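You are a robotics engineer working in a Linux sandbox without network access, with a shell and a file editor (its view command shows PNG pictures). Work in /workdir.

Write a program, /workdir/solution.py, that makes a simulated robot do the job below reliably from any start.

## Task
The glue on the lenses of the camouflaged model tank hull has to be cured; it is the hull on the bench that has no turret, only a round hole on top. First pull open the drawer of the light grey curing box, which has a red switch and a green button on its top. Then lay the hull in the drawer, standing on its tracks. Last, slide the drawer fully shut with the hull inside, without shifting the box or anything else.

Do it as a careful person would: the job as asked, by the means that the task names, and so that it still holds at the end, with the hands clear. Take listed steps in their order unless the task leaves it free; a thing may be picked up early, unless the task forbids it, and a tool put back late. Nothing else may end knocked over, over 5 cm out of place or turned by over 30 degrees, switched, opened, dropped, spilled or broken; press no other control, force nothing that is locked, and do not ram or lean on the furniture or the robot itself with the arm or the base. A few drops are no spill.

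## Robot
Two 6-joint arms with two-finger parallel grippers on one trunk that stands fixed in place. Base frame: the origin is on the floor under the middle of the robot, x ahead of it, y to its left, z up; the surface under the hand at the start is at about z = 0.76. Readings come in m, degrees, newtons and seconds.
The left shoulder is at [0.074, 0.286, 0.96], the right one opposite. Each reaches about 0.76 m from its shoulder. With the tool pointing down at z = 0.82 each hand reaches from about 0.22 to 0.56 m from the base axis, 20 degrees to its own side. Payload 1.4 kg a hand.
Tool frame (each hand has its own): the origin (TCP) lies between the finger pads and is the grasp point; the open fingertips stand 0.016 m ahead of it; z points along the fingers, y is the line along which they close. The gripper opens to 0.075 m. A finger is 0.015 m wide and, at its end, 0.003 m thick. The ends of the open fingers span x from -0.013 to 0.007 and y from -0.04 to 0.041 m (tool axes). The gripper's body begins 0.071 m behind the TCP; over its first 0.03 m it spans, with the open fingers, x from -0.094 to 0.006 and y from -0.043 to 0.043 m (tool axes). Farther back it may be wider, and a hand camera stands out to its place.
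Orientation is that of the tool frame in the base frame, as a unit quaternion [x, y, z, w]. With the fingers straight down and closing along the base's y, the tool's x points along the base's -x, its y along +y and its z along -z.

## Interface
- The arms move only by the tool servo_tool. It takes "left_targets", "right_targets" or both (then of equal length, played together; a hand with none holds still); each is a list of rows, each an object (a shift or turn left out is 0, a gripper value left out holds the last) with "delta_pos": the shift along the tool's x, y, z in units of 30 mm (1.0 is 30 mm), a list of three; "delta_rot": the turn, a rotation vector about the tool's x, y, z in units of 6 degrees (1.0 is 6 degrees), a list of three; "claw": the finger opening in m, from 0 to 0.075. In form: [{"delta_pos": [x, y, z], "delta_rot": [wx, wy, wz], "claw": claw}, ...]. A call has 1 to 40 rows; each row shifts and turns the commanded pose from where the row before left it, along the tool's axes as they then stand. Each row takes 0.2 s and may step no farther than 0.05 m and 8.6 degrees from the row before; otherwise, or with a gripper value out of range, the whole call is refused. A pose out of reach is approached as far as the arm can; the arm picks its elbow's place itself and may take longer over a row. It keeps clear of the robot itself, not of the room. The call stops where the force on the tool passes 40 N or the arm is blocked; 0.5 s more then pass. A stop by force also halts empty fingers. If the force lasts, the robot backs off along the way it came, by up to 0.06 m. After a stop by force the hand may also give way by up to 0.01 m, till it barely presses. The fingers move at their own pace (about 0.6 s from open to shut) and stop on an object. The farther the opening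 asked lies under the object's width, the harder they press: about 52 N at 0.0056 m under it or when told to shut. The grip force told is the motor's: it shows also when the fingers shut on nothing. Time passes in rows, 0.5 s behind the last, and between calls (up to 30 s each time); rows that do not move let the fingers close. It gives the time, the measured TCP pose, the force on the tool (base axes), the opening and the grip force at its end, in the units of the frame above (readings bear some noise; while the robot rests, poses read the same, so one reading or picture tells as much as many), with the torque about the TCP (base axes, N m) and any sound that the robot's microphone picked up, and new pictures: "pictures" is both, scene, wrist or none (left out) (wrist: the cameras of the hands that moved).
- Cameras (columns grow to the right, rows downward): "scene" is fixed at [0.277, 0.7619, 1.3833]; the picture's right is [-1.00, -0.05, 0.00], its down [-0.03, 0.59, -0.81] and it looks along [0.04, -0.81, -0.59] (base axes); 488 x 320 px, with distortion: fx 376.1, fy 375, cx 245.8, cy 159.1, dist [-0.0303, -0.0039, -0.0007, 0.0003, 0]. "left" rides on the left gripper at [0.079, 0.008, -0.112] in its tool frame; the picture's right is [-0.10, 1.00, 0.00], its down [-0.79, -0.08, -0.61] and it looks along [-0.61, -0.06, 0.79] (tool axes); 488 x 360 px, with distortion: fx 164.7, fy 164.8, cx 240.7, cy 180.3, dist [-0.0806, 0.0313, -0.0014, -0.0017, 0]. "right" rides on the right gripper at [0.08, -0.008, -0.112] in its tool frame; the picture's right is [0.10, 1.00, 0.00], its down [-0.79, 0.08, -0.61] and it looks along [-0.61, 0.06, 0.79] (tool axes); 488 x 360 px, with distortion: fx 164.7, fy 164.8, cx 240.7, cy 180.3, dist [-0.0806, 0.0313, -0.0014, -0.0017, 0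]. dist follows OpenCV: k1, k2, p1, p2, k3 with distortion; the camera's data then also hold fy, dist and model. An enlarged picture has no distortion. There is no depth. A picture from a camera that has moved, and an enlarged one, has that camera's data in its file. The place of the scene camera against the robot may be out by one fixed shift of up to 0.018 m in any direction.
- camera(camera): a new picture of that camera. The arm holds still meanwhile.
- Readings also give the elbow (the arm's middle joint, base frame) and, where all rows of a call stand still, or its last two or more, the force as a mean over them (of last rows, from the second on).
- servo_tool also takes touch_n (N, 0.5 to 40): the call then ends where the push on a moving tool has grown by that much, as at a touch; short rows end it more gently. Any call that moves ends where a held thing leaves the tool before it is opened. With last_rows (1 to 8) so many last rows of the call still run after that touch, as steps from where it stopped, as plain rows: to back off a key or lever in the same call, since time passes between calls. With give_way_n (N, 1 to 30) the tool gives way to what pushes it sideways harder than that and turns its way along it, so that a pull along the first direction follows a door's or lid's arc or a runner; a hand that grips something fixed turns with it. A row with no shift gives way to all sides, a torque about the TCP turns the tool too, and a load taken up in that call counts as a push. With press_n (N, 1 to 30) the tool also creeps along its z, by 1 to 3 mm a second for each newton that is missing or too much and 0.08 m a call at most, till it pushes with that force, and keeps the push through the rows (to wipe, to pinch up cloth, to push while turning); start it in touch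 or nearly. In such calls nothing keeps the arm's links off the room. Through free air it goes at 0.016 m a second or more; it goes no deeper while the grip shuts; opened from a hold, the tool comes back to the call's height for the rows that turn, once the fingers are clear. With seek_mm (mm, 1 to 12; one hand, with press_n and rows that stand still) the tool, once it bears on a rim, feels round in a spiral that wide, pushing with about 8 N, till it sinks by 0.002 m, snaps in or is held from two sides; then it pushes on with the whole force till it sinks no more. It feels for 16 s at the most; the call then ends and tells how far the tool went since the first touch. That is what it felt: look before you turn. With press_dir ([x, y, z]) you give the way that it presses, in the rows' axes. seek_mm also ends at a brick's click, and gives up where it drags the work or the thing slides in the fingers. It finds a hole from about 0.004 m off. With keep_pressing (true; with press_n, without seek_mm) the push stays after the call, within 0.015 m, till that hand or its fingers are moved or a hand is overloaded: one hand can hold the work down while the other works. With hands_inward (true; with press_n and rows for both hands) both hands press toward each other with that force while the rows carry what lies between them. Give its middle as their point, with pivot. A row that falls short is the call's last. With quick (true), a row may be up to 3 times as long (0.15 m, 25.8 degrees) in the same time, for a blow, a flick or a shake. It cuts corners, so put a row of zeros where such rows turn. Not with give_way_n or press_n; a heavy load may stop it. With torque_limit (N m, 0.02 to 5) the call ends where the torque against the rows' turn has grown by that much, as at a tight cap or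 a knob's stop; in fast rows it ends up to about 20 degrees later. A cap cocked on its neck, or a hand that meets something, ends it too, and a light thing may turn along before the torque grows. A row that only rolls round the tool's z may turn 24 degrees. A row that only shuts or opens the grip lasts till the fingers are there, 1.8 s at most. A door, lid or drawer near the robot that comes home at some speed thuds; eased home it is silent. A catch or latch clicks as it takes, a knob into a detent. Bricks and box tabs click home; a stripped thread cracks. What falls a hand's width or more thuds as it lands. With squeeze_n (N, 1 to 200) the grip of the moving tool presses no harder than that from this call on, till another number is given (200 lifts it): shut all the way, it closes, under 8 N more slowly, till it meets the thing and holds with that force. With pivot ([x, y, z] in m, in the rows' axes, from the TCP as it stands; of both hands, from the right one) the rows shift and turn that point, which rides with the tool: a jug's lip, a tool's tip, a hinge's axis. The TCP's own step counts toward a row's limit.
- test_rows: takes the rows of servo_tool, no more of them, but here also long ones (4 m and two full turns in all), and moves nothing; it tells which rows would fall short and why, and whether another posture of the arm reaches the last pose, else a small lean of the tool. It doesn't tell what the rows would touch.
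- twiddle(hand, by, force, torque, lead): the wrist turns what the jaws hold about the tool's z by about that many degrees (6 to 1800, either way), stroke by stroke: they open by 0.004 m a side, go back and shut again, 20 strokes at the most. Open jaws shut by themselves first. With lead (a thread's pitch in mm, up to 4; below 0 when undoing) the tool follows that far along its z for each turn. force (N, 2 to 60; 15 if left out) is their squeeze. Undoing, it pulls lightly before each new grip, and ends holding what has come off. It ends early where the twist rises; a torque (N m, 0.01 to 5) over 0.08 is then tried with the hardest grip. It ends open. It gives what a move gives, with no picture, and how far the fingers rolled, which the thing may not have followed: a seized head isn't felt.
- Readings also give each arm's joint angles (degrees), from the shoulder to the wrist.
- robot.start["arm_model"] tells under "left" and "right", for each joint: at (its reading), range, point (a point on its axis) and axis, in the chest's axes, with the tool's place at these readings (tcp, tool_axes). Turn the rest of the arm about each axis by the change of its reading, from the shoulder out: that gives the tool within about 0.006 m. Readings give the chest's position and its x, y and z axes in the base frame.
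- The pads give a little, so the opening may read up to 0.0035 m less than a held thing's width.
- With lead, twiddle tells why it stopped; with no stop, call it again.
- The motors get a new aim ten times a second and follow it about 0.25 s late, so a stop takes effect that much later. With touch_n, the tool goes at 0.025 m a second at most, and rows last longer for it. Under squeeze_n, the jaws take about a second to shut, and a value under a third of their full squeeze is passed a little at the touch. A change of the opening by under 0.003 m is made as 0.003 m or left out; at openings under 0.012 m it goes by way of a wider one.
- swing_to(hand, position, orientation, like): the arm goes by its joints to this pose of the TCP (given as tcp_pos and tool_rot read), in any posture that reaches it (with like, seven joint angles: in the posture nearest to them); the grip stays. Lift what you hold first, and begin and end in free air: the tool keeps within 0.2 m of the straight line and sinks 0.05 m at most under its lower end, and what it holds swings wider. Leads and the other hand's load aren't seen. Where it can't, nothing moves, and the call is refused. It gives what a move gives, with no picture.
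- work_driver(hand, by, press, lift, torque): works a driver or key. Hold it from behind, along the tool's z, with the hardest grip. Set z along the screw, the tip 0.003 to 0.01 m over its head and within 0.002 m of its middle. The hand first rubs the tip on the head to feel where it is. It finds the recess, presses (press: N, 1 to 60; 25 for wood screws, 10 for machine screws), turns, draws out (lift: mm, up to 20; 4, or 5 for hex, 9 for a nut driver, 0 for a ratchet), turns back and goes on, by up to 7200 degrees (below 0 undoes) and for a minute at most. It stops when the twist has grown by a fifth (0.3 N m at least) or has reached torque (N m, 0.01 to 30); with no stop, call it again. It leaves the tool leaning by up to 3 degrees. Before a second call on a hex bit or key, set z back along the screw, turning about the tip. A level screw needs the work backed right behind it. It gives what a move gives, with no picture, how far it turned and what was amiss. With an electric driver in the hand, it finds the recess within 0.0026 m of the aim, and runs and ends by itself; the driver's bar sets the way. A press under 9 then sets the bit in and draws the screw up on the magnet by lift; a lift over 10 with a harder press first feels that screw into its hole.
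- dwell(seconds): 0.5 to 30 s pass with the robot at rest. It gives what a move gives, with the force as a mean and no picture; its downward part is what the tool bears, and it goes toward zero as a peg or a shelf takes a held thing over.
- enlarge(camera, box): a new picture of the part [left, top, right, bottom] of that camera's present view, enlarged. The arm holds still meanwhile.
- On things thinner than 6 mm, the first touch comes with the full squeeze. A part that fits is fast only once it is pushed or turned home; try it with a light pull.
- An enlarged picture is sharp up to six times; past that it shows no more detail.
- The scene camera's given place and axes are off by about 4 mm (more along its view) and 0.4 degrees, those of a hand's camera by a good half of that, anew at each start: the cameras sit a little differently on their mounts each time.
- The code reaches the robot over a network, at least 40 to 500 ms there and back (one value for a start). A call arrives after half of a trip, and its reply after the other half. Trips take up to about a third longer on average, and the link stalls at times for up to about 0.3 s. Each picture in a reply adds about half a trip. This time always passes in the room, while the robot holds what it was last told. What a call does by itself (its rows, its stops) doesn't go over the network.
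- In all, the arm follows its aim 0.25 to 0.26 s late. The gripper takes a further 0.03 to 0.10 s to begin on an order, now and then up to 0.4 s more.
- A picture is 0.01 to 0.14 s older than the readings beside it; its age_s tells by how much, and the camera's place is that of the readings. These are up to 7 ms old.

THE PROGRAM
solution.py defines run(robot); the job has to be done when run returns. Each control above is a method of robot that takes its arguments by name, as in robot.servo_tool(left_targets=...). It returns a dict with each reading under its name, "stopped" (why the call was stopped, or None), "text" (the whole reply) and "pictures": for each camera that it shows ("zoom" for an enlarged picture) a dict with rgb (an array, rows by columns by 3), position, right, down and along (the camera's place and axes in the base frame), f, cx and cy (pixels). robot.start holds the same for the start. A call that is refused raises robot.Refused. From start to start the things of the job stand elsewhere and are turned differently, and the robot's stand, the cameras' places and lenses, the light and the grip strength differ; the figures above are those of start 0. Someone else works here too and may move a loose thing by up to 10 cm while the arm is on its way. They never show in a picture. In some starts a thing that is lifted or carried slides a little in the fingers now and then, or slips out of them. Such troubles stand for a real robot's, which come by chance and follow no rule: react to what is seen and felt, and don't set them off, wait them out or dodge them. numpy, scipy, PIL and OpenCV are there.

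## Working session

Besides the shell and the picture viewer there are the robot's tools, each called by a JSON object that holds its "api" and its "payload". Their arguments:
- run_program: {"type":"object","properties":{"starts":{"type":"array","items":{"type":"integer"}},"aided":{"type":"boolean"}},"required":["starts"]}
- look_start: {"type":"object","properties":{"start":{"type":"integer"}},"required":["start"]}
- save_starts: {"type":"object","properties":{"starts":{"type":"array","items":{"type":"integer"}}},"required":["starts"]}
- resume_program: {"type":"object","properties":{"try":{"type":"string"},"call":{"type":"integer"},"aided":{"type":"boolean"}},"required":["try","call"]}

Start 0 reads:
time: 0.0
left_tcp_pos: [0.2669, 0.0544, 1.005]
left_tool_rot: [0.001, 1.0, -0.005, 0.002]
left_ft_force: [0.8, -0.1, -0.2]
left_moment: [0.02, 0.02, -0.03]
left_finger_gap: 0.075
left_finger_force: 0.1
left_joint angles: [44.2, 17.4, 0.0, 78.8, 83.3, 89.7, 44.1]
left_elbow: [0.1312, 0.2311, 1.2122]
right_tcp_pos: [0.309, -0.2438, 1.0076]
right_tool_rot: [0.0, 1.0, 0.004, -0.002]
right_ft_force: [0.3, -0.4, -0.8]
right_moment: [0.02, 0.03, 0.0]
right_finger_gap: 0.075
right_finger_force: 0.0
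right_joint angles: [10.6, 6.1, 0.0, 91.9, 82.1, 89.6, 10.7]
right_elbow: [0.1067, -0.2909, 1.2231]
chest position: [-0.0001, 0.0, 0.9601]
chest axes: [[1.0, -0.0002, 0.0], [0.0002, 1.0, 0.0], [0.0, 0.0, 1.0]]
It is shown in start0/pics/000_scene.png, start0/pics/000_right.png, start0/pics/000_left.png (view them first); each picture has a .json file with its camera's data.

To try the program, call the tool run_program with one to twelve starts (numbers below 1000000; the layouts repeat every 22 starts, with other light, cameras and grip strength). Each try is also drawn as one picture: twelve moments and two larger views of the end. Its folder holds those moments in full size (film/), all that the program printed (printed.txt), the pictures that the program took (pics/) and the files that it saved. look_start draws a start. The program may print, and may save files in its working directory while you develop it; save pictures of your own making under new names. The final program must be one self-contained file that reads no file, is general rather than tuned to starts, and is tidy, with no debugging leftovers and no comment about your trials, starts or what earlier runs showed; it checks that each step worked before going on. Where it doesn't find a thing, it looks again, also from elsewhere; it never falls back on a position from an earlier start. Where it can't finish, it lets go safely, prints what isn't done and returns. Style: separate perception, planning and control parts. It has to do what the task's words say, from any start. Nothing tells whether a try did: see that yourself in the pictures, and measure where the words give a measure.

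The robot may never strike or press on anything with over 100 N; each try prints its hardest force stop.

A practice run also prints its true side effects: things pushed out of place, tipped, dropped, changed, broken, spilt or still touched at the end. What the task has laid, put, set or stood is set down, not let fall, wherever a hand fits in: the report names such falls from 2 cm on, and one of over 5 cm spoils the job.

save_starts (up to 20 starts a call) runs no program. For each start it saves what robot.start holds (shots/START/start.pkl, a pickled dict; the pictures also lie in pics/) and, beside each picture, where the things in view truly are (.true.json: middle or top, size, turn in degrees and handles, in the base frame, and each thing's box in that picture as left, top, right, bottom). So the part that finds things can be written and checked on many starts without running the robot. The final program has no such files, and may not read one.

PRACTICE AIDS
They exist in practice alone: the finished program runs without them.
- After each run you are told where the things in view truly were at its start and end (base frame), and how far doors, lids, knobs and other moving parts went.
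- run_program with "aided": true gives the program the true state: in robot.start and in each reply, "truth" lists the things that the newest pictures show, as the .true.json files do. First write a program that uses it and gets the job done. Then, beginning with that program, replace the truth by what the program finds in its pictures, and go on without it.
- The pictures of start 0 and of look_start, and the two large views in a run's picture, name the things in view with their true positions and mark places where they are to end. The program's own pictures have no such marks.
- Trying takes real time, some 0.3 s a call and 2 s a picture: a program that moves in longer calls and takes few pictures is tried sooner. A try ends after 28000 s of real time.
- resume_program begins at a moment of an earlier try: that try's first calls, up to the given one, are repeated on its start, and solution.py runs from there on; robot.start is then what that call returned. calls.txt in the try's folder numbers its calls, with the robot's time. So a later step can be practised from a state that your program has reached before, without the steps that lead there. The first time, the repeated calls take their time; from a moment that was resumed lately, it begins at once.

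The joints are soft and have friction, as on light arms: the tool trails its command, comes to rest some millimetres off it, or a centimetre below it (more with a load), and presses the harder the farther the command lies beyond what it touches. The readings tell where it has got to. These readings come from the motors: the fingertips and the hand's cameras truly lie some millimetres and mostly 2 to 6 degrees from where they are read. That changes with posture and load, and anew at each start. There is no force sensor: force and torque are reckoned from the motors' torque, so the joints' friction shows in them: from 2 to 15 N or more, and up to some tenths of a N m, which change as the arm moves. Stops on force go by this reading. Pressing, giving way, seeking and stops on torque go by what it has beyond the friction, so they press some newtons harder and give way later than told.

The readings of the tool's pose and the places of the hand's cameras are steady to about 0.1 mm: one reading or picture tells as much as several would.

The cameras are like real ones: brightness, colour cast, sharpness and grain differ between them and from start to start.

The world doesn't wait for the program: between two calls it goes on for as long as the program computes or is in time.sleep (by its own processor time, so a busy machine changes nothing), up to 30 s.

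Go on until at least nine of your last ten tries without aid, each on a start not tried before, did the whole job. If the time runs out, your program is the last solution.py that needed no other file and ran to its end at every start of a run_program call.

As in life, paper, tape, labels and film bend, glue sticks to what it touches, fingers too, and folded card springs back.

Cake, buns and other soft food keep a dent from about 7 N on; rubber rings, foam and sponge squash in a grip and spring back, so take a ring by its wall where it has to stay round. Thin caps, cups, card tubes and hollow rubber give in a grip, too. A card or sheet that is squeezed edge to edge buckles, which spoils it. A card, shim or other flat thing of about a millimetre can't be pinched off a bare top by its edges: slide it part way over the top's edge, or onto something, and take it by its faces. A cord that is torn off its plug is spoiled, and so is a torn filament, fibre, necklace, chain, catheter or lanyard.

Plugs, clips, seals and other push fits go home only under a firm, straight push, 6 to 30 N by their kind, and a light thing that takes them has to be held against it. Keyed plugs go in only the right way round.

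```bash
cd /workdir; ls -laR . | head -50; cat start0/pics/*.json; nproc; python3 -c "import cv2, scipy, numpy; print(cv2.__version__, scipy.__version__, numpy.__version__)"; pip list 2>/dev/null
```

```text
.:
total 16
drwxr-xr-x  4 agent agent 4096 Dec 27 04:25 .
drwxr-xr-x 22 root  root  4096 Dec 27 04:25 ..
drwxr-xr-x  2 agent agent 4096 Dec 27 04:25 pics
drwxr-xr-x  3 agent agent 4096 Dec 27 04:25 start0

./pics:
total 8
drwxr-xr-x 2 agent agent 4096 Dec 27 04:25 .
drwxr-xr-x 4 agent agent 4096 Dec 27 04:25 ..

./start0:
total 12
drwxr-xr-x 3 agent agent 4096 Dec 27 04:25 .
drwxr-xr-x 4 agent agent 4096 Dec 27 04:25 ..
drwxr-xr-x 2 agent agent 4096 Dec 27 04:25 pics

./start0/pics:
total 744
drwxr-xr-x 2 agent agent   4096 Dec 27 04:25 .
drwxr-xr-x 3 agent agent   4096 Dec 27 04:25 ..
-rw-r--r-- 1 agent agent    277 Jan  1  1970 000_left.json
-rw-r--r-- 1 agent agent 255041 Jan  1  1970 000_left.png
-rw-r--r-- 1 agent agent    279 Jan  1  1970 000_right.json
-rw-r--r-- 1 agent agent 259406 Jan  1  1970 000_right.png
-rw-r--r-- 1 agent agent    276 Jan  1  1970 000_scene.json
-rw-r--r-- 1 agent agent 217105 Jan  1  1970 000_scene.png
{"position": [0.1868, 0.0632, 1.1162], "right": [0.0997, 0.995, -0.011], "down": [0.7853, -0.0719, 0.6149], "along": [0.611, -0.0699, -0.7885], "f": 164.7, "cx": 240.7, "cy": 180.3, "fy": 164.8, "dist": [-0.0806, 0.0313, -0.0014, -0.0017, 0], "model": "radial", "age_s": 0.104}{"position": [0.2307, -0.2538, 1.1193], "right": [-0.0968, 0.9953, 0.0073], "down": [0.7893, 0.0724, 0.6097], "along": [0.6063, 0.0647, -0.7926], "f": 164.7, "cx": 240.7, "cy": 180.3, "fy": 164.8, "dist": [-0.0806, 0.0313, -0.0014, -0.0017, 0], "model": "radial", "age_s": 0.087}{"position": [0.277, 0.7619, 1.3833], "right": [-0.999, -0.0451, 0.0], "down": [-0.0266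, 0.5889, -0.8078], "along": [0.0364, -0.807, -0.5895], "f": 376.1, "cx": 245.8, "cy": 159.1, "fy": 375.0, "dist": [-0.0303, -0.0039, -0.0007, 0.0003, 0], "model": "radial", "age_s": 0.094}2
4.12.0 1.16.1 2.3.5
```

View /workdir/start0/pics/000_scene.png

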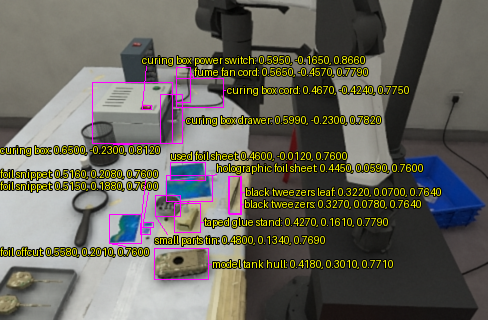

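View /workdir/start0/pics/000_right.png

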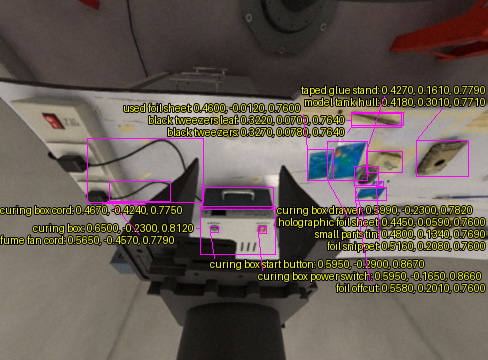

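View /workdir/start0/pics/000_left.png

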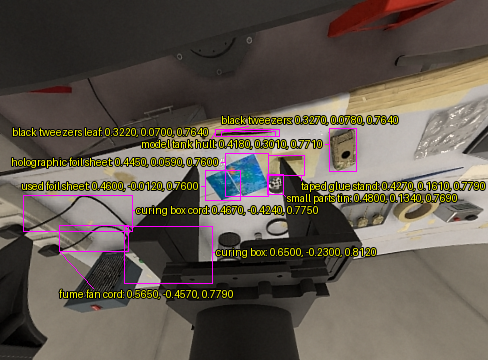

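{"api": "save_starts", "payload": {"starts": [0,1,2,3,4,5,6,7,8,9,10,11,12,13,14,15,16,17,18,19]}}

```text
shots/0: start.pkl, pics/000_scene.true.json, pics/000_right.true.json, pics/000_left.true.json
shots/1: start.pkl, pics/000_scene.true.json, pics/000_right.true.json, pics/000_left.true.json
shots/2: start.pkl, pics/000_scene.true.json, pics/000_right.true.json, pics/000_left.true.json
shots/3: start.pkl, pics/000_scene.true.json, pics/000_right.true.json, pics/000_left.true.json
shots/4: start.pkl, pics/000_scene.true.json, pics/000_right.true.json, pics/000_left.true.json
shots/5: start.pkl, pics/000_scene.true.json, pics/000_right.true.json, pics/000_left.true.json
shots/6: start.pkl, pics/000_scene.true.json, pics/000_right.true.json, pics/000_left.true.json
shots/7: start.pkl, pics/000_scene.true.json, pics/000_right.true.json, pics/000_left.true.json
shots/8: start.pkl, pics/000_scene.true.json, pics/000_right.true.json, pics/000_left.true.json
shots/9: start.pkl, pics/000_scene.true.json, pics/000_right.true.json, pics/000_left.true.json
shots/10: start.pkl, pics/000_scene.true.json, pics/000_right.true.json, pics/000_left.true.json
shots/11: start.pkl, pics/000_scene.true.json, pics/000_right.true.json, pics/000_left.true.json
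shots/12: start.pkl, pics/000_scene.true.json, pics/000_right.true.json, pics/000_left.true.json
shots/13: start.pkl, pics/000_scene.true.json, pics/000_right.true.json, pics/000_left.true.json
shots/14: start.pkl, pics/000_scene.true.json, pics/000_right.true.json, pics/000_left.true.json
shots/15: start.pkl, pics/000_scene.true.json, pics/000_right.true.json, pics/000_left.true.json
shots/16: start.pkl, pics/000_scene.true.json, pics/000_right.true.json, pics/000_left.true.json
shots/17: start.pkl, pics/000_scene.true.json, pics/000_right.true.json, pics/000_left.true.json
shots/18: start.pkl, pics/000_scene.true.json, pics/000_right.true.json, pics/000_left.true.json
shots/19: start.pkl, pics/000_scene.true.json, pics/000_right.true.json, pics/000_left.true.json
```

```bash
cd /workdir; ls -R shots/0; cat shots/0/pics/000_scene.true.json; echo; python3 -c "
import pickle
s=pickle.load(open('shots/0/start.pkl','rb'))
for k,v in s.items():
    if k=='pictures':
        for c,p in v.items():
            print(c,{a:(b if a!='rgb' else b.shape) for a,b in p.items()})
    else: print(k,repr(v))
"
```

```text
shots/0:
pics
start.pkl

shots/0/pics:
000_left.json
000_left.png
000_left.true.json
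000_right.json
000_right.png
000_right.true.json
000_scene.json
000_scene.png
000_scene.true.json
{"time_s": 0.0, "things": [{"name": "curing box drawer", "centre": [0.599, -0.23, 0.782], "handles": [[0.518, -0.23, 0.806]], "moves": "slides", "axis": [-1.0, 0.0, 0.0], "now": 0.0, "shut_open": [0.0, 0.15], "box": [160, 94, 182, 143]}, {"name": "model tank hull", "centre": [0.418, 0.301, 0.771], "size": [0.05, 0.104, 0.022], "yaw": 103.0, "tilt": 0, "foot_top_z": [0.76, 0.782], "box": [154, 248, 208, 279]}, {"name": "black tweezers leaf", "centre": [0.322, 0.07, 0.764], "handles": [[0.323, 0.089, 0.764]], "moves": "turns", "axis": [0.0, 0.0, -1.0], "pivot": [0.319, 0.031, 0.764], "now": -0.0, "shut_open": [0.0, 2.0], "box": [229, 176, 241, 214]}, {"name": "black tweezers", "centre": [0.327, 0.078, 0.764], "size": [0.14, 0.004, 0.009], "yaw": 82.0, "tilt": 0, "foot_top_z": [0.76, 0.769], "box": [228, 176, 240, 213]}, {"name": "holographic foil sheet", "centre": [0.445, 0.059, 0.76], "corners": [[0.508, 0.032, 0.76], [0.491, 0.11, 0.76], [0.382, 0.085, 0.76], [0.399, 0.008, 0.765]], "top_z": 0.765, "own_corners": [[0.382, 0.085, 0.76], [0.399, 0.008, 0.765], [0.508, 0.032, 0.76], [0.491, 0.11, 0.76]], "lies_open": 1.0, "box": [166, 175, 212, 201]}, {"name": "taped glue stand", "centre": [0.427, 0.161, 0.779], "size": [0.079, 0.04, 0.038], "yaw": -97.0, "tilt": 0, "foot_top_z": [0.76, 0.798], "box": [174, 203, 200, 232]}, {"name": "used foil sheet", "centre": [0.46, -0.012, 0.76], "corners": [[0.51, -0.031, 0.76], [0.497, 0.028, 0.76], [0.409, 0.007, 0.76], [0.423, -0.051, 0.76]], "top_z": 0.761, "own_corners": [[0.409, 0.007, 0.76], [0.423, -0.051, 0.76], [0.51, -0.031, 0.76], [0.497, 0.028, 0.76]], "lies_open": 1.0, "box": [170, 162, 205, 180]}, {"name": "small parts tin",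 "centre": [0.48, 0.134, 0.769], "size": [0.056, 0.056, 0.018], "yaw": -90.0, "tilt": 0, "foot_top_z": [0.76, 0.778], "box": [155, 195, 180, 216]}, {"name": "curing box start button", "centre": [0.595, -0.29, 0.867], "handles": [[0.595, -0.29, 0.871]], "moves": "slides", "axis": [0.0, 0.0, -1.0], "now": -0.0, "shut_open": [0.0, 0.004]}, {"name": "curing box power switch", "centre": [0.595, -0.165, 0.866], "handles": [[0.602, -0.165, 0.871], [0.586, -0.165, 0.869]], "moves": "turns", "axis": [0.0, -1.0, 0.0], "pivot": [0.595, -0.165, 0.865], "now": 8.0, "shut_open": [8.0, -8.0], "box": [142, 105, 151, 109]}, {"name": "curing box cord", "centre": [0.467, -0.424, 0.775], "corners": [[0.59, -0.326, 0.78], [0.59, -0.326, 0.78], [0.402, -0.421, 0.763], [0.435, -0.565, 0.823]], "top_z": 0.825, "box": [176, 78, 223, 107]}, {"name": "foil snippet", "centre": [0.515, 0.188, 0.76], "corners": [[0.525, 0.184, 0.76], [0.523, 0.196, 0.76], [0.505, 0.192, 0.76], [0.507, 0.18, 0.76]], "top_z": 0.76, "own_corners": [[0.505, 0.192, 0.76], [0.507, 0.18, 0.76], [0.525, 0.184, 0.76], [0.523, 0.196, 0.76]], "lies_open": 1.0, "box": [143, 222, 153, 227]}, {"name": "foil snippet", "centre": [0.516, 0.208, 0.76], "corners": [[0.526, 0.215, 0.76], [0.508, 0.217, 0.76], [0.506, 0.201, 0.76], [0.524, 0.199, 0.76]], "top_z": 0.76, "own_corners": [[0.508, 0.217, 0.76], [0.506, 0.201, 0.76], [0.524, 0.199, 0.76], [0.526, 0.215, 0.76]], "lies_open": 1.0, "box": [140, 227, 150, 234]}, {"name": "curing box", "centre": [0.65, -0.23, 0.812], "size": [0.19, 0.19, 0.105], "yaw": -90.0, "tilt": 0, "foot_top_z": [0.76, 0.865], "box": [92, 82, 172, 143]}, {"name": "foil offcut", "centre": [0.558, 0.201, 0.76], "corners": [[0.583, 0.161, 0.76], [0.585, 0.247, 0.76], [0.53, 0.241, 0.76], [0.539, 0.157, 0.76]], "top_z":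 0.76, "own_corners": [[0.53, 0.241, 0.76], [0.539, 0.157, 0.76], [0.583, 0.161, 0.76], [0.585, 0.247, 0.76]], "lies_open": 1.0, "box": [109, 214, 141, 243]}, {"name": "fume fan cord", "centre": [0.565, -0.457, 0.779], "corners": [[0.664, -0.412, 0.772], [0.565, -0.402, 0.764], [0.54, -0.565, 0.823], [0.54, -0.565, 0.823]], "top_z": 0.825, "box": [176, 67, 190, 102]}]}
stopped None
text 'time: 0.0\nleft_tcp_pos: [0.2669, 0.0544, 1.005]\nleft_tool_rot: [0.001, 1.0, -0.005, 0.002]\nleft_ft_force: [0.8, -0.1, -0.2]\nleft_moment: [0.02, 0.02, -0.03]\nleft_finger_gap: 0.075\nleft_finger_force: 0.1\nleft_joint angles: [44.2, 17.4, 0.0, 78.8, 83.3, 89.7, 44.1]\nleft_elbow: [0.1312, 0.2311, 1.2122]\nright_tcp_pos: [0.309, -0.2438, 1.0076]\nright_tool_rot: [0.0, 1.0, 0.004, -0.002]\nright_ft_force: [0.3, -0.4, -0.8]\nright_moment: [0.02, 0.03, 0.0]\nright_finger_gap: 0.075\nright_finger_force: 0.0\nright_joint angles: [10.6, 6.1, 0.0, 91.9, 82.1, 89.6, 10.7]\nright_elbow: [0.1067, -0.2909, 1.2231]\nchest position: [-0.0001, 0.0, 0.9601]\nchest axes: [[1.0, -0.0002, 0.0], [0.0002, 1.0, 0.0], [0.0, 0.0, 1.0]]'
time 0.0
left_tcp_pos [0.2669, 0.0544, 1.005]
left_tool_rot [0.001, 1.0, -0.005, 0.002]
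left_ft_force [0.8, -0.1, -0.2]
left_moment [0.02, 0.02, -0.03]
left_finger_gap 0.075
left_finger_force 0.1
left_joint angles [44.2, 17.4, 0.0, 78.8, 83.3, 89.7, 44.1]
left_elbow [0.1312, 0.2311, 1.2122]
right_tcp_pos [0.309, -0.2438, 1.0076]
right_tool_rot [0.0, 1.0, 0.004, -0.002]
right_ft_force [0.3, -0.4, -0.8]
right_moment [0.02, 0.03, 0.0]
right_finger_gap 0.075
right_finger_force 0.0
right_joint angles [10.6, 6.1, 0.0, 91.9, 82.1, 89.6, 10.7]
right_elbow [0.1067, -0.2909, 1.2231]
chest position [-0.0001, 0.0, 0.9601]
chest axes [[1.0, -0.0002, 0.0], [0.0002, 1.0, 0.0], [0.0, 0.0, 1.0]]
scene {'position': array([0.277 , 0.7619, 1.3833]), 'right': array([-0.999 , -0.0451,  0.    ]), 'down': array([-0.0266,  0.5889, -0.8078]), 'along': array([ 0.0364, -0.807 , -0.5895]), 'f': 376.1, 'cx': 245.8, 'cy': 159.1, 'fy': 375.0, 'dist': array([-0.0303, -0.0039, -0.0007,  0.0003,  0.    ]), 'model': 'radial', 'age_s': 0.094, 'rgb': (320, 488, 3)}
right {'position': array([ 0.2307, -0.2538,  1.1193]), 'right': array([-0.0968,  0.9953,  0.0073]), 'down': array([0.7893, 0.0724, 0.6097]), 'along': array([ 0.6063,  0.0647, -0.7926]), 'f': 164.7, 'cx': 240.7, 'cy': 180.3, 'fy': 164.8, 'dist': array([-0.0806,  0.0313, -0.0014, -0.0017,  0.    ]), 'model': 'radial', 'age_s': 0.087, 'rgb': (360, 488, 3)}
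left {'position': array([0.1868, 0.0632, 1.1162]), 'right': array([ 0.0997,  0.995 , -0.011 ]), 'down': array([ 0.7853, -0.0719,  0.6149]), 'along': array([ 0.611 , -0.0699, -0.7885]), 'f': 164.7, 'cx': 240.7, 'cy': 180.3, 'fy': 164.8, 'dist': array([-0.0806,  0.0313, -0.0014, -0.0017,  0.    ]), 'model': 'radial', 'age_s': 0.104, 'rgb': (360, 488, 3)}
arm_model {'left': {'at': [44.22, 17.37, 0.0, 78.78, 83.28, 89.65, 44.1], 'range': [[-148.0, 173.0], [-88.0, 118.0], [0.0, 0.0], [2.0, 175.0], [-88.0, 88.0], [2.0, 178.0], [-118.0, 118.0]], 'point': [[0.06, 0.3, -0.0409], [0.0743, 0.286, 0.0], [0.0743, 0.286, 0.0], [0.1308, 0.2311, 0.252], [0.31, 0.0567, 0.2854], [0.3389, 0.0287, 0.2118], [0.3107, 0.0558, 0.1761]], 'axis': [[0.0, 0.0, -1.0], [0.6974, 0.7167, 0.0], [0.0, 0.0, 0.0], [0.6974, 0.7167, 0.0], [0.6974, 0.7167, 0.0], [0.7167, -0.6973, 0.0099], [-0.0029, 0.0112, 0.9999]], 'slides': [False, False, False, False, False, False, False], 'tcp': [0.267, 0.0544, 0.045], 'tool_axes': [[-1.0, 0.0021, -0.0029], [0.0021, 0.9999, -0.0112], [0.0029, -0.0112, -0.9999]]}, 'right': {'at': [10.62, 6.06, 0.0, 91.94, 82.11, 89.58, 10.65], 'range': [[-148.0, 173.0], [-88.0, 118.0], [0.0, 0.0], [2.0, 175.0], [-88.0, 88.0], [2.0, 178.0], [-118.0, 118.0]], 'point': [[0.06, -0.3, -0.0409], [0.0797, -0.2963, 0.0], [0.0797, -0.2963, 0.0], [0.107, -0.2912, 0.2625], [0.3537, -0.2449, 0.2879], [0.3924, -0.2377, 0.2138], [0.3535, -0.2447, 0.1786]], 'axis': [[0.0, 0.0, 1.0], [-0.1843, 0.9829, 0.0], [0.0, 0.0, 0.0], [-0.1843, 0.9829, 0.0], [-0.1843, 0.9829, 0.0], [-0.9829, -0.1843, 0.0019], [-0.0032, 0.0069, -1.0]], 'slides': [False, False, False, False, False, False, False], 'tcp': [0.309, -0.2438, 0.0477], 'tool_axes': [[-1.0, 0.0006, 0.0032], [0.0007, 1.0, 0.0069], [-0.0032, 0.0069, -1.0]]}}
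```

{"api": "save_starts", "payload": {"starts": [20,21]}}

```text
shots/20: start.pkl, pics/000_scene.true.json, pics/000_right.true.json, pics/000_left.true.json
shots/21: start.pkl, pics/000_scene.true.json, pics/000_right.true.json, pics/000_left.true.json
```

```bash
cd /workdir; mkdir -p dev; cat > dev/summ.py <<'E'
import pickle, json, numpy as np, cv2
for i in range(22):
    s=pickle.load(open(f'shots/{i}/start.pkl','rb'))
    th={}
    for c in ['scene','left','right']:
        for t in json.load(open(f'shots/{i}/pics/000_{c}.true.json'))['things']:
            th.setdefault(t['name'],t)
    h=th.get('model tank hull');b=th.get('curing box');d=th.get('curing box drawer')
    print(i,'hull',h['centre'],h['size'],h['yaw'],'box',b['centre'],b['size'],b['yaw'],'hdl',d['handles'],d['axis'],d['shut_open'],d['now'])
    print('    L',s['left_tcp_pos'],'R',s['right_tcp_pos'],'cam',s['pictures']['scene']['position'],s['pictures']['scene']['along'],s['pictures']['scene']['f'], s['chest position'])
    if i<3: print('   ',list(th))
for c in ['scene','left','right']:
  for k in range(2):
    ims=[pickle.load(open(f'shots/{i}/start.pkl','rb'))['pictures'][c]['rgb'] for i in range(k*12,min(22,k*12+12))]
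    while len(ims)<12: ims.append(ims[0]*0)
    m=np.vstack([np.hstack(ims[r*3:r*3+3]) for r in range(4)])
    cv2.imwrite(f'dev/m_{c}{k}.png',m[...,::-1])
E
python3 dev/summ.py
```

```text
0 hull [0.418, 0.301, 0.771] [0.05, 0.104, 0.022] 103.0 box [0.65, -0.23, 0.812] [0.19, 0.19, 0.105] -90.0 hdl [[0.518, -0.23, 0.806]] [-1.0, 0.0, 0.0] [0.0, 0.15] 0.0
    L [0.2669, 0.0544, 1.005] R [0.309, -0.2438, 1.0076] cam [0.277  0.7619 1.3833] [ 0.0364 -0.807  -0.5895] 376.1 [-0.0001, 0.0, 0.9601]
    ['curing box drawer', 'model tank hull', 'black tweezers leaf', 'black tweezers', 'holographic foil sheet', 'taped glue stand', 'used foil sheet', 'small parts tin', 'curing box start button', 'curing box power switch', 'curing box cord', 'foil snippet', 'curing box', 'foil offcut', 'fume fan cord']
1 hull [0.432, 0.377, 0.771] [0.05, 0.104, 0.022] 158.0 box [0.6, -0.18, 0.812] [0.19, 0.19, 0.105] -90.0 hdl [[0.468, -0.18, 0.806]] [-1.0, 0.0, 0.0] [0.0, 0.15] 0.0
    L [0.3256, 0.0743, 0.9398] R [0.3789, -0.1968, 0.9392] cam [ 0.9255 -0.8447  1.55  ] [-0.4798  0.6578 -0.5806] 417.5 [0.0, 0.0001, 0.9601]
    ['curing box drawer', 'model tank hull', 'clear backing film', 'black tweezers', 'curing box start button', 'black tweezers leaf', 'model road wheel', 'glue needle', 'holographic foil sheet', 'used foil sheet', 'curing box power switch', 'taped glue stand', 'small parts tin', 'curing box cord', 'curing box']Traceback (most recent call last):
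  File "/workdir/dev/summ.py", line 9, in <module>
    print(i,'hull',h['centre'],h['size'],h['yaw'],'box',b['centre'],b['size'],b['yaw'],'hdl',d['handles'],d['axis'],d['shut_open'],d['now'])
                                                        ~^^^^^^^^^^
TypeError: 'NoneType' object is not subscriptable
```

```bash
cd /workdir; cat > dev/summ.py <<'E'
import pickle, json, numpy as np, cv2
for i in range(22):
    s=pickle.load(open(f'shots/{i}/start.pkl','rb'))
    th={};seen={}
    for c in ['scene','left','right']:
        for t in json.load(open(f'shots/{i}/pics/000_{c}.true.json'))['things']:
            th.setdefault(t['name'],t); seen.setdefault(t['name'],[]).append(c[0])
    h=th.get('model tank hull',{});b=th.get('curing box',{});d=th.get('curing box drawer',{})
    print(i,'hull',h.get('centre'),h.get('size'),h.get('yaw'),seen.get('model tank hull'),'box',b.get('centre'),b.get('size'),b.get('yaw'),seen.get('curing box'),'hdl',d.get('handles'),d.get('axis'),d.get('shut_open'),d.get('now'))
    print('    L',s['left_tcp_pos'],'R',s['right_tcp_pos'],'cam',s['pictures']['scene']['position'],s['pictures']['scene']['along'],s['pictures']['scene']['f'], s['chest position'])
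for c in ['scene','left','right']:
  for k in range(2):
    ims=[pickle.load(open(f'shots/{i}/start.pkl','rb'))['pictures'][c]['rgb'] for i in range(k*12,min(22,k*12+12))]
    while len(ims)<12: ims.append(ims[0]*0)
    m=np.vstack([np.hstack(ims[r*3:r*3+3]) for r in range(4)])
    cv2.imwrite(f'dev/m_{c}{k}.png',m[...,::-1])
E
python3 dev/summ.py
```

```text
0 hull [0.418, 0.301, 0.771] [0.05, 0.104, 0.022] 103.0 ['s', 'l', 'r'] box [0.65, -0.23, 0.812] [0.19, 0.19, 0.105] -90.0 ['s', 'l', 'r'] hdl [[0.518, -0.23, 0.806]] [-1.0, 0.0, 0.0] [0.0, 0.15] 0.0
    L [0.2669, 0.0544, 1.005] R [0.309, -0.2438, 1.0076] cam [0.277  0.7619 1.3833] [ 0.0364 -0.807  -0.5895] 376.1 [-0.0001, 0.0, 0.9601]
1 hull [0.432, 0.377, 0.771] [0.05, 0.104, 0.022] 158.0 ['s', 'l', 'r'] box [0.6, -0.18, 0.812] [0.19, 0.19, 0.105] -90.0 ['s', 'l', 'r'] hdl [[0.468, -0.18, 0.806]] [-1.0, 0.0, 0.0] [0.0, 0.15] 0.0
    L [0.3256, 0.0743, 0.9398] R [0.3789, -0.1968, 0.9392] cam [ 0.9255 -0.8447  1.55  ] [-0.4798  0.6578 -0.5806] 417.5 [0.0, 0.0001, 0.9601]
2 hull [0.497, 0.327, 0.771] [0.05, 0.104, 0.022] -34.0 ['s', 'l', 'r'] box None None None None hdl [[0.518, -0.23, 0.806]] [-1.0, 0.0, 0.0] [0.0, 0.15] 0.0
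    L [0.3259, 0.079, 0.9392] R [0.3187, -0.2311, 0.9757] cam [1.0096 0.492  1.4344] [-0.6671 -0.438  -0.6026] 417.5 [-0.0001, -0.0001, 0.9599]
3 hull [0.463, 0.355, 0.771] [0.05, 0.104, 0.022] 2.0 ['s', 'l', 'r'] box None None None None hdl [[0.468, -0.18, 0.806]] [-1.0, 0.0, 0.0] [0.0, 0.15] 0.0
    L [0.2678, 0.0558, 1.0014] R [0.3022, -0.552, 0.9407] cam [0.3556 0.7182 1.4255] [-0.034  -0.7263 -0.6866] 325.0 [-0.0002, 0.0001, 0.96]
4 hull [0.405, 0.294, 0.771] [0.05, 0.104, 0.022] 174.0 ['s', 'l', 'r'] box None None None None hdl [[0.568, -0.28, 0.806]] [-1.0, 0.0, 0.0] [0.0, 0.15] 0.0
    L [0.2701, 0.0469, 0.984] R [0.2852, -0.27, 1.0255] cam [0.415  0.7323 1.9527] [-0.0627 -0.5457 -0.8357] 417.5 [0.0002, 0.0001, 0.9599]
5 hull [0.29, 0.328, 0.772] [0.05, 0.104, 0.022] -157.0 ['s', 'l', 'r'] box None None None None hdl [[0.468, -0.23, 0.806]] [-1.0, 0.0, 0.0] [0.0, 0.15] 0.0
    L [0.326, 0.0687, 0.9401] R [0.3472, -0.2955, 0.9731] cam [0.6777 1.0755 1.5734] [-0.3519 -0.7643 -0.5403] 417.5 [0.0001, -0.0002, 0.96]
6 hull [0.554, 0.311, 0.771] [0.05, 0.104, 0.022] -10.0 ['s', 'l', 'r'] box [0.65, -0.23, 0.812] [0.19, 0.19, 0.105] -90.0 ['s', 'l', 'r'] hdl [[0.518, -0.23, 0.806]] [-1.0, 0.0, 0.0] [0.0, 0.15] 0.0
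    L [0.2699, 0.035, 0.9625] R [0.32, -0.23, 1.0242] cam [0.9476 0.5967 1.3743] [-0.6036 -0.5586 -0.5689] 410.0 [0.0002, -0.0, 0.96]
7 hull [0.502, 0.272, 0.771] [0.05, 0.104, 0.022] 15.0 ['s', 'l', 'r'] box [0.7, -0.23, 0.812] [0.19, 0.19, 0.105] -90.0 ['s', 'l', 'r'] hdl [[0.568, -0.23, 0.806]] [-1.0, 0.0, 0.0] [0.0, 0.15] 0.0
    L [0.263, 0.0699, 0.999] R [0.3314, -0.2136, 0.9954] cam [0.9073 0.6356 1.3681] [-0.5598 -0.6251 -0.5439] 417.5 [0.0, 0.0001, 0.9601]
8 hull [0.558, 0.315, 0.771] [0.05, 0.104, 0.022] -3.0 ['s', 'l', 'r'] box [0.65, -0.23, 0.812] [0.19, 0.19, 0.105] -90.0 ['s', 'l', 'r'] hdl [[0.518, -0.23, 0.806]] [-1.0, 0.0, 0.0] [0.0, 0.15] 0.0
    L [0.269, 0.0427, 0.968] R [0.3043, -0.2506, 0.9755] cam [ 0.3906 -0.7408  1.9048] [-0.0511  0.611  -0.79  ] 417.5 [0.0001, -0.0001, 0.9599]
9 hull [0.345, 0.304, 0.771] [0.05, 0.104, 0.022] 101.0 ['s', 'l', 'r'] box None None None None hdl [[0.468, -0.23, 0.806]] [-1.0, 0.0, 0.0] [0.0, 0.15] 0.0
    L [0.2726, 0.0295, 0.9396] R [0.2663, -0.5807, 0.9404] cam [-0.2549 -0.7124  1.3833] [ 0.6687  0.5651 -0.4832] 417.5 [0.0002, -0.0001, 0.9599]
10 hull [0.492, 0.35, 0.771] [0.05, 0.104, 0.022] -176.0 ['s', 'l', 'r'] box None None None None hdl [[0.468, -0.23, 0.806]] [-1.0, 0.0, 0.0] [0.0, 0.15] 0.0
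    L [0.3272, 0.0628, 0.9408] R [0.2272, -0.4975, 0.9834] cam [ 0.4611 -0.6529  1.6135] [-0.1879  0.6601 -0.7273] 392.5 [-0.0002, -0.0001, 0.96]
11 hull [0.545, 0.338, 0.771] [0.05, 0.104, 0.022] 21.0 ['s', 'l', 'r'] box None None None None hdl [[0.568, -0.23, 0.806]] [-1.0, 0.0, 0.0] [0.0, 0.15] 0.0
    L [0.3123, 0.1101, 0.9385] R [0.3854, -0.1979, 0.9389] cam [0.5623 0.6141 1.6242] [-0.1695 -0.5514 -0.8168] 341.1 [0.0, -0.0, 0.96]
12 hull [0.454, 0.344, 0.771] [0.05, 0.104, 0.022] 179.0 ['s', 'l', 'r'] box [0.7, -0.23, 0.812] [0.19, 0.19, 0.105] -90.0 ['s', 'l', 'r'] hdl [[0.568, -0.23, 0.806]] [-1.0, 0.0, 0.0] [0.0, 0.15] 0.0
    L [0.3185, 0.0943, 0.9397] R [0.3216, -0.2287, 0.9387] cam [0.9321 0.4735 1.576 ] [-0.5734 -0.4152 -0.7063] 417.5 [-0.0, -0.0, 0.96]
13 hull [0.317, 0.378, 0.771] [0.05, 0.104, 0.022] -106.0 ['s', 'l', 'r'] box [0.6, -0.18, 0.812] [0.19, 0.19, 0.105] -90.0 ['s', 'l', 'r'] hdl [[0.468, -0.18, 0.806]] [-1.0, 0.0, 0.0] [0.0, 0.15] 0.0
    L [0.3175, 0.1002, 0.9396] R [0.3399, -0.198, 0.9605] cam [-0.2975  0.8089  2.2522] [ 0.3426 -0.4615 -0.8183] 417.5 [-0.0002, -0.0001, 0.9598]
14 hull [0.335, 0.375, 0.771] [0.05, 0.104, 0.022] -67.0 ['s', 'l', 'r'] box None None None None hdl [[0.468, -0.18, 0.806]] [-1.0, 0.0, 0.0] [0.0, 0.15] 0.0
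    L [0.2526, 0.105, 1.0128] R [0.3025, -0.552, 0.9413] cam [0.9236 0.9456 1.5723] [-0.5226 -0.6528 -0.5484] 417.5 [-0.0001, -0.0001, 0.96]
15 hull [0.545, 0.354, 0.771] [0.05, 0.104, 0.022] 177.0 ['s', 'l', 'r'] box None None None None hdl [[0.518, -0.23, 0.806]] [-1.0, 0.0, 0.0] [0.0, 0.15] 0.0
    L [0.2682, 0.0442, 0.9396] R [0.2857, -0.5661, 0.9409] cam [0.7432 0.5141 1.5858] [-0.3888 -0.4459 -0.8062] 338.5 [0.0, -0.0001, 0.9599]
16 hull [0.331, 0.358, 0.771] [0.05, 0.104, 0.022] 93.0 ['s', 'l', 'r'] box [0.6, -0.23, 0.812] [0.19, 0.19, 0.105] -90.0 ['s', 'l', 'r'] hdl [[0.468, -0.23, 0.806]] [-1.0, 0.0, 0.0] [0.0, 0.15] 0.0
    L [0.2637, 0.0694, 0.9768] R [0.3582, -0.2301, 0.9388] cam [0.8615 0.5747 1.4684] [-0.6101 -0.4942 -0.6193] 417.5 [-0.0001, 0.0002, 0.9598]
17 hull [0.46, 0.332, 0.771] [0.05, 0.104, 0.022] 19.0 ['s', 'l', 'r'] box [0.7, -0.28, 0.812] [0.19, 0.19, 0.105] -90.0 ['s', 'l', 'r'] hdl [[0.568, -0.28, 0.806]] [-1.0, 0.0, 0.0] [0.0, 0.15] 0.0
    L [0.267, 0.0616, 0.9762] R [0.3165, -0.2355, 1.0062] cam [1.0256 0.5562 1.4253] [-0.6611 -0.5022 -0.5574] 417.5 [-0.0001, 0.0, 0.96]
18 hull [0.535, 0.393, 0.771] [0.05, 0.104, 0.022] 46.0 ['s', 'l', 'r'] box None None None None hdl [[0.518, -0.18, 0.806]] [-1.0, 0.0, 0.0] [0.0, 0.15] 0.0
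    L [0.3202, 0.0898, 0.969] R [0.2498, -0.4781, 1.0187] cam [0.6855 0.5707 1.5983] [-0.3337 -0.4728 -0.8155] 339.1 [-0.0, -0.0001, 0.9599]
19 hull [0.498, 0.321, 0.771] [0.05, 0.104, 0.022] -73.0 ['s', 'l', 'r'] box None None None None hdl [[0.568, -0.23, 0.806]] [-1.0, 0.0, 0.0] [0.0, 0.15] 0.0
    L [0.3194, 0.1024, 0.9389] R [0.312, -0.2399, 0.9974] cam [0.6015 0.8207 1.8727] [-0.1724 -0.5949 -0.7851] 417.5 [0.0001, 0.0, 0.96]
20 hull [0.463, 0.381, 0.771] [0.05, 0.104, 0.022] -128.0 ['s', 'l', 'r'] box None None None None hdl [[0.468, -0.18, 0.806]] [-1.0, 0.0, 0.0] [0.0, 0.15] 0.0
    L [0.3152, 0.1071, 0.9394] R [0.337, -0.2048, 0.9836] cam [0.887  0.7431 1.8576] [-0.4381 -0.4909 -0.7531] 417.5 [0.0, 0.0001, 0.9599]
21 hull [0.465, 0.363, 0.771] [0.05, 0.104, 0.022] -113.0 ['s', 'l', 'r'] box [0.65, -0.23, 0.812] [0.19, 0.19, 0.105] -90.0 ['s', 'l', 'r'] hdl [[0.518, -0.23, 0.806]] [-1.0, 0.0, 0.0] [0.0, 0.15] 0.0
    L [0.2713, 0.0387, 0.9963] R [0.3647, -0.2729, 0.9391] cam [0.7341 0.5075 1.6461] [-0.399  -0.4246 -0.8128] 392.3 [0.0001, 0.0, 0.96]
```

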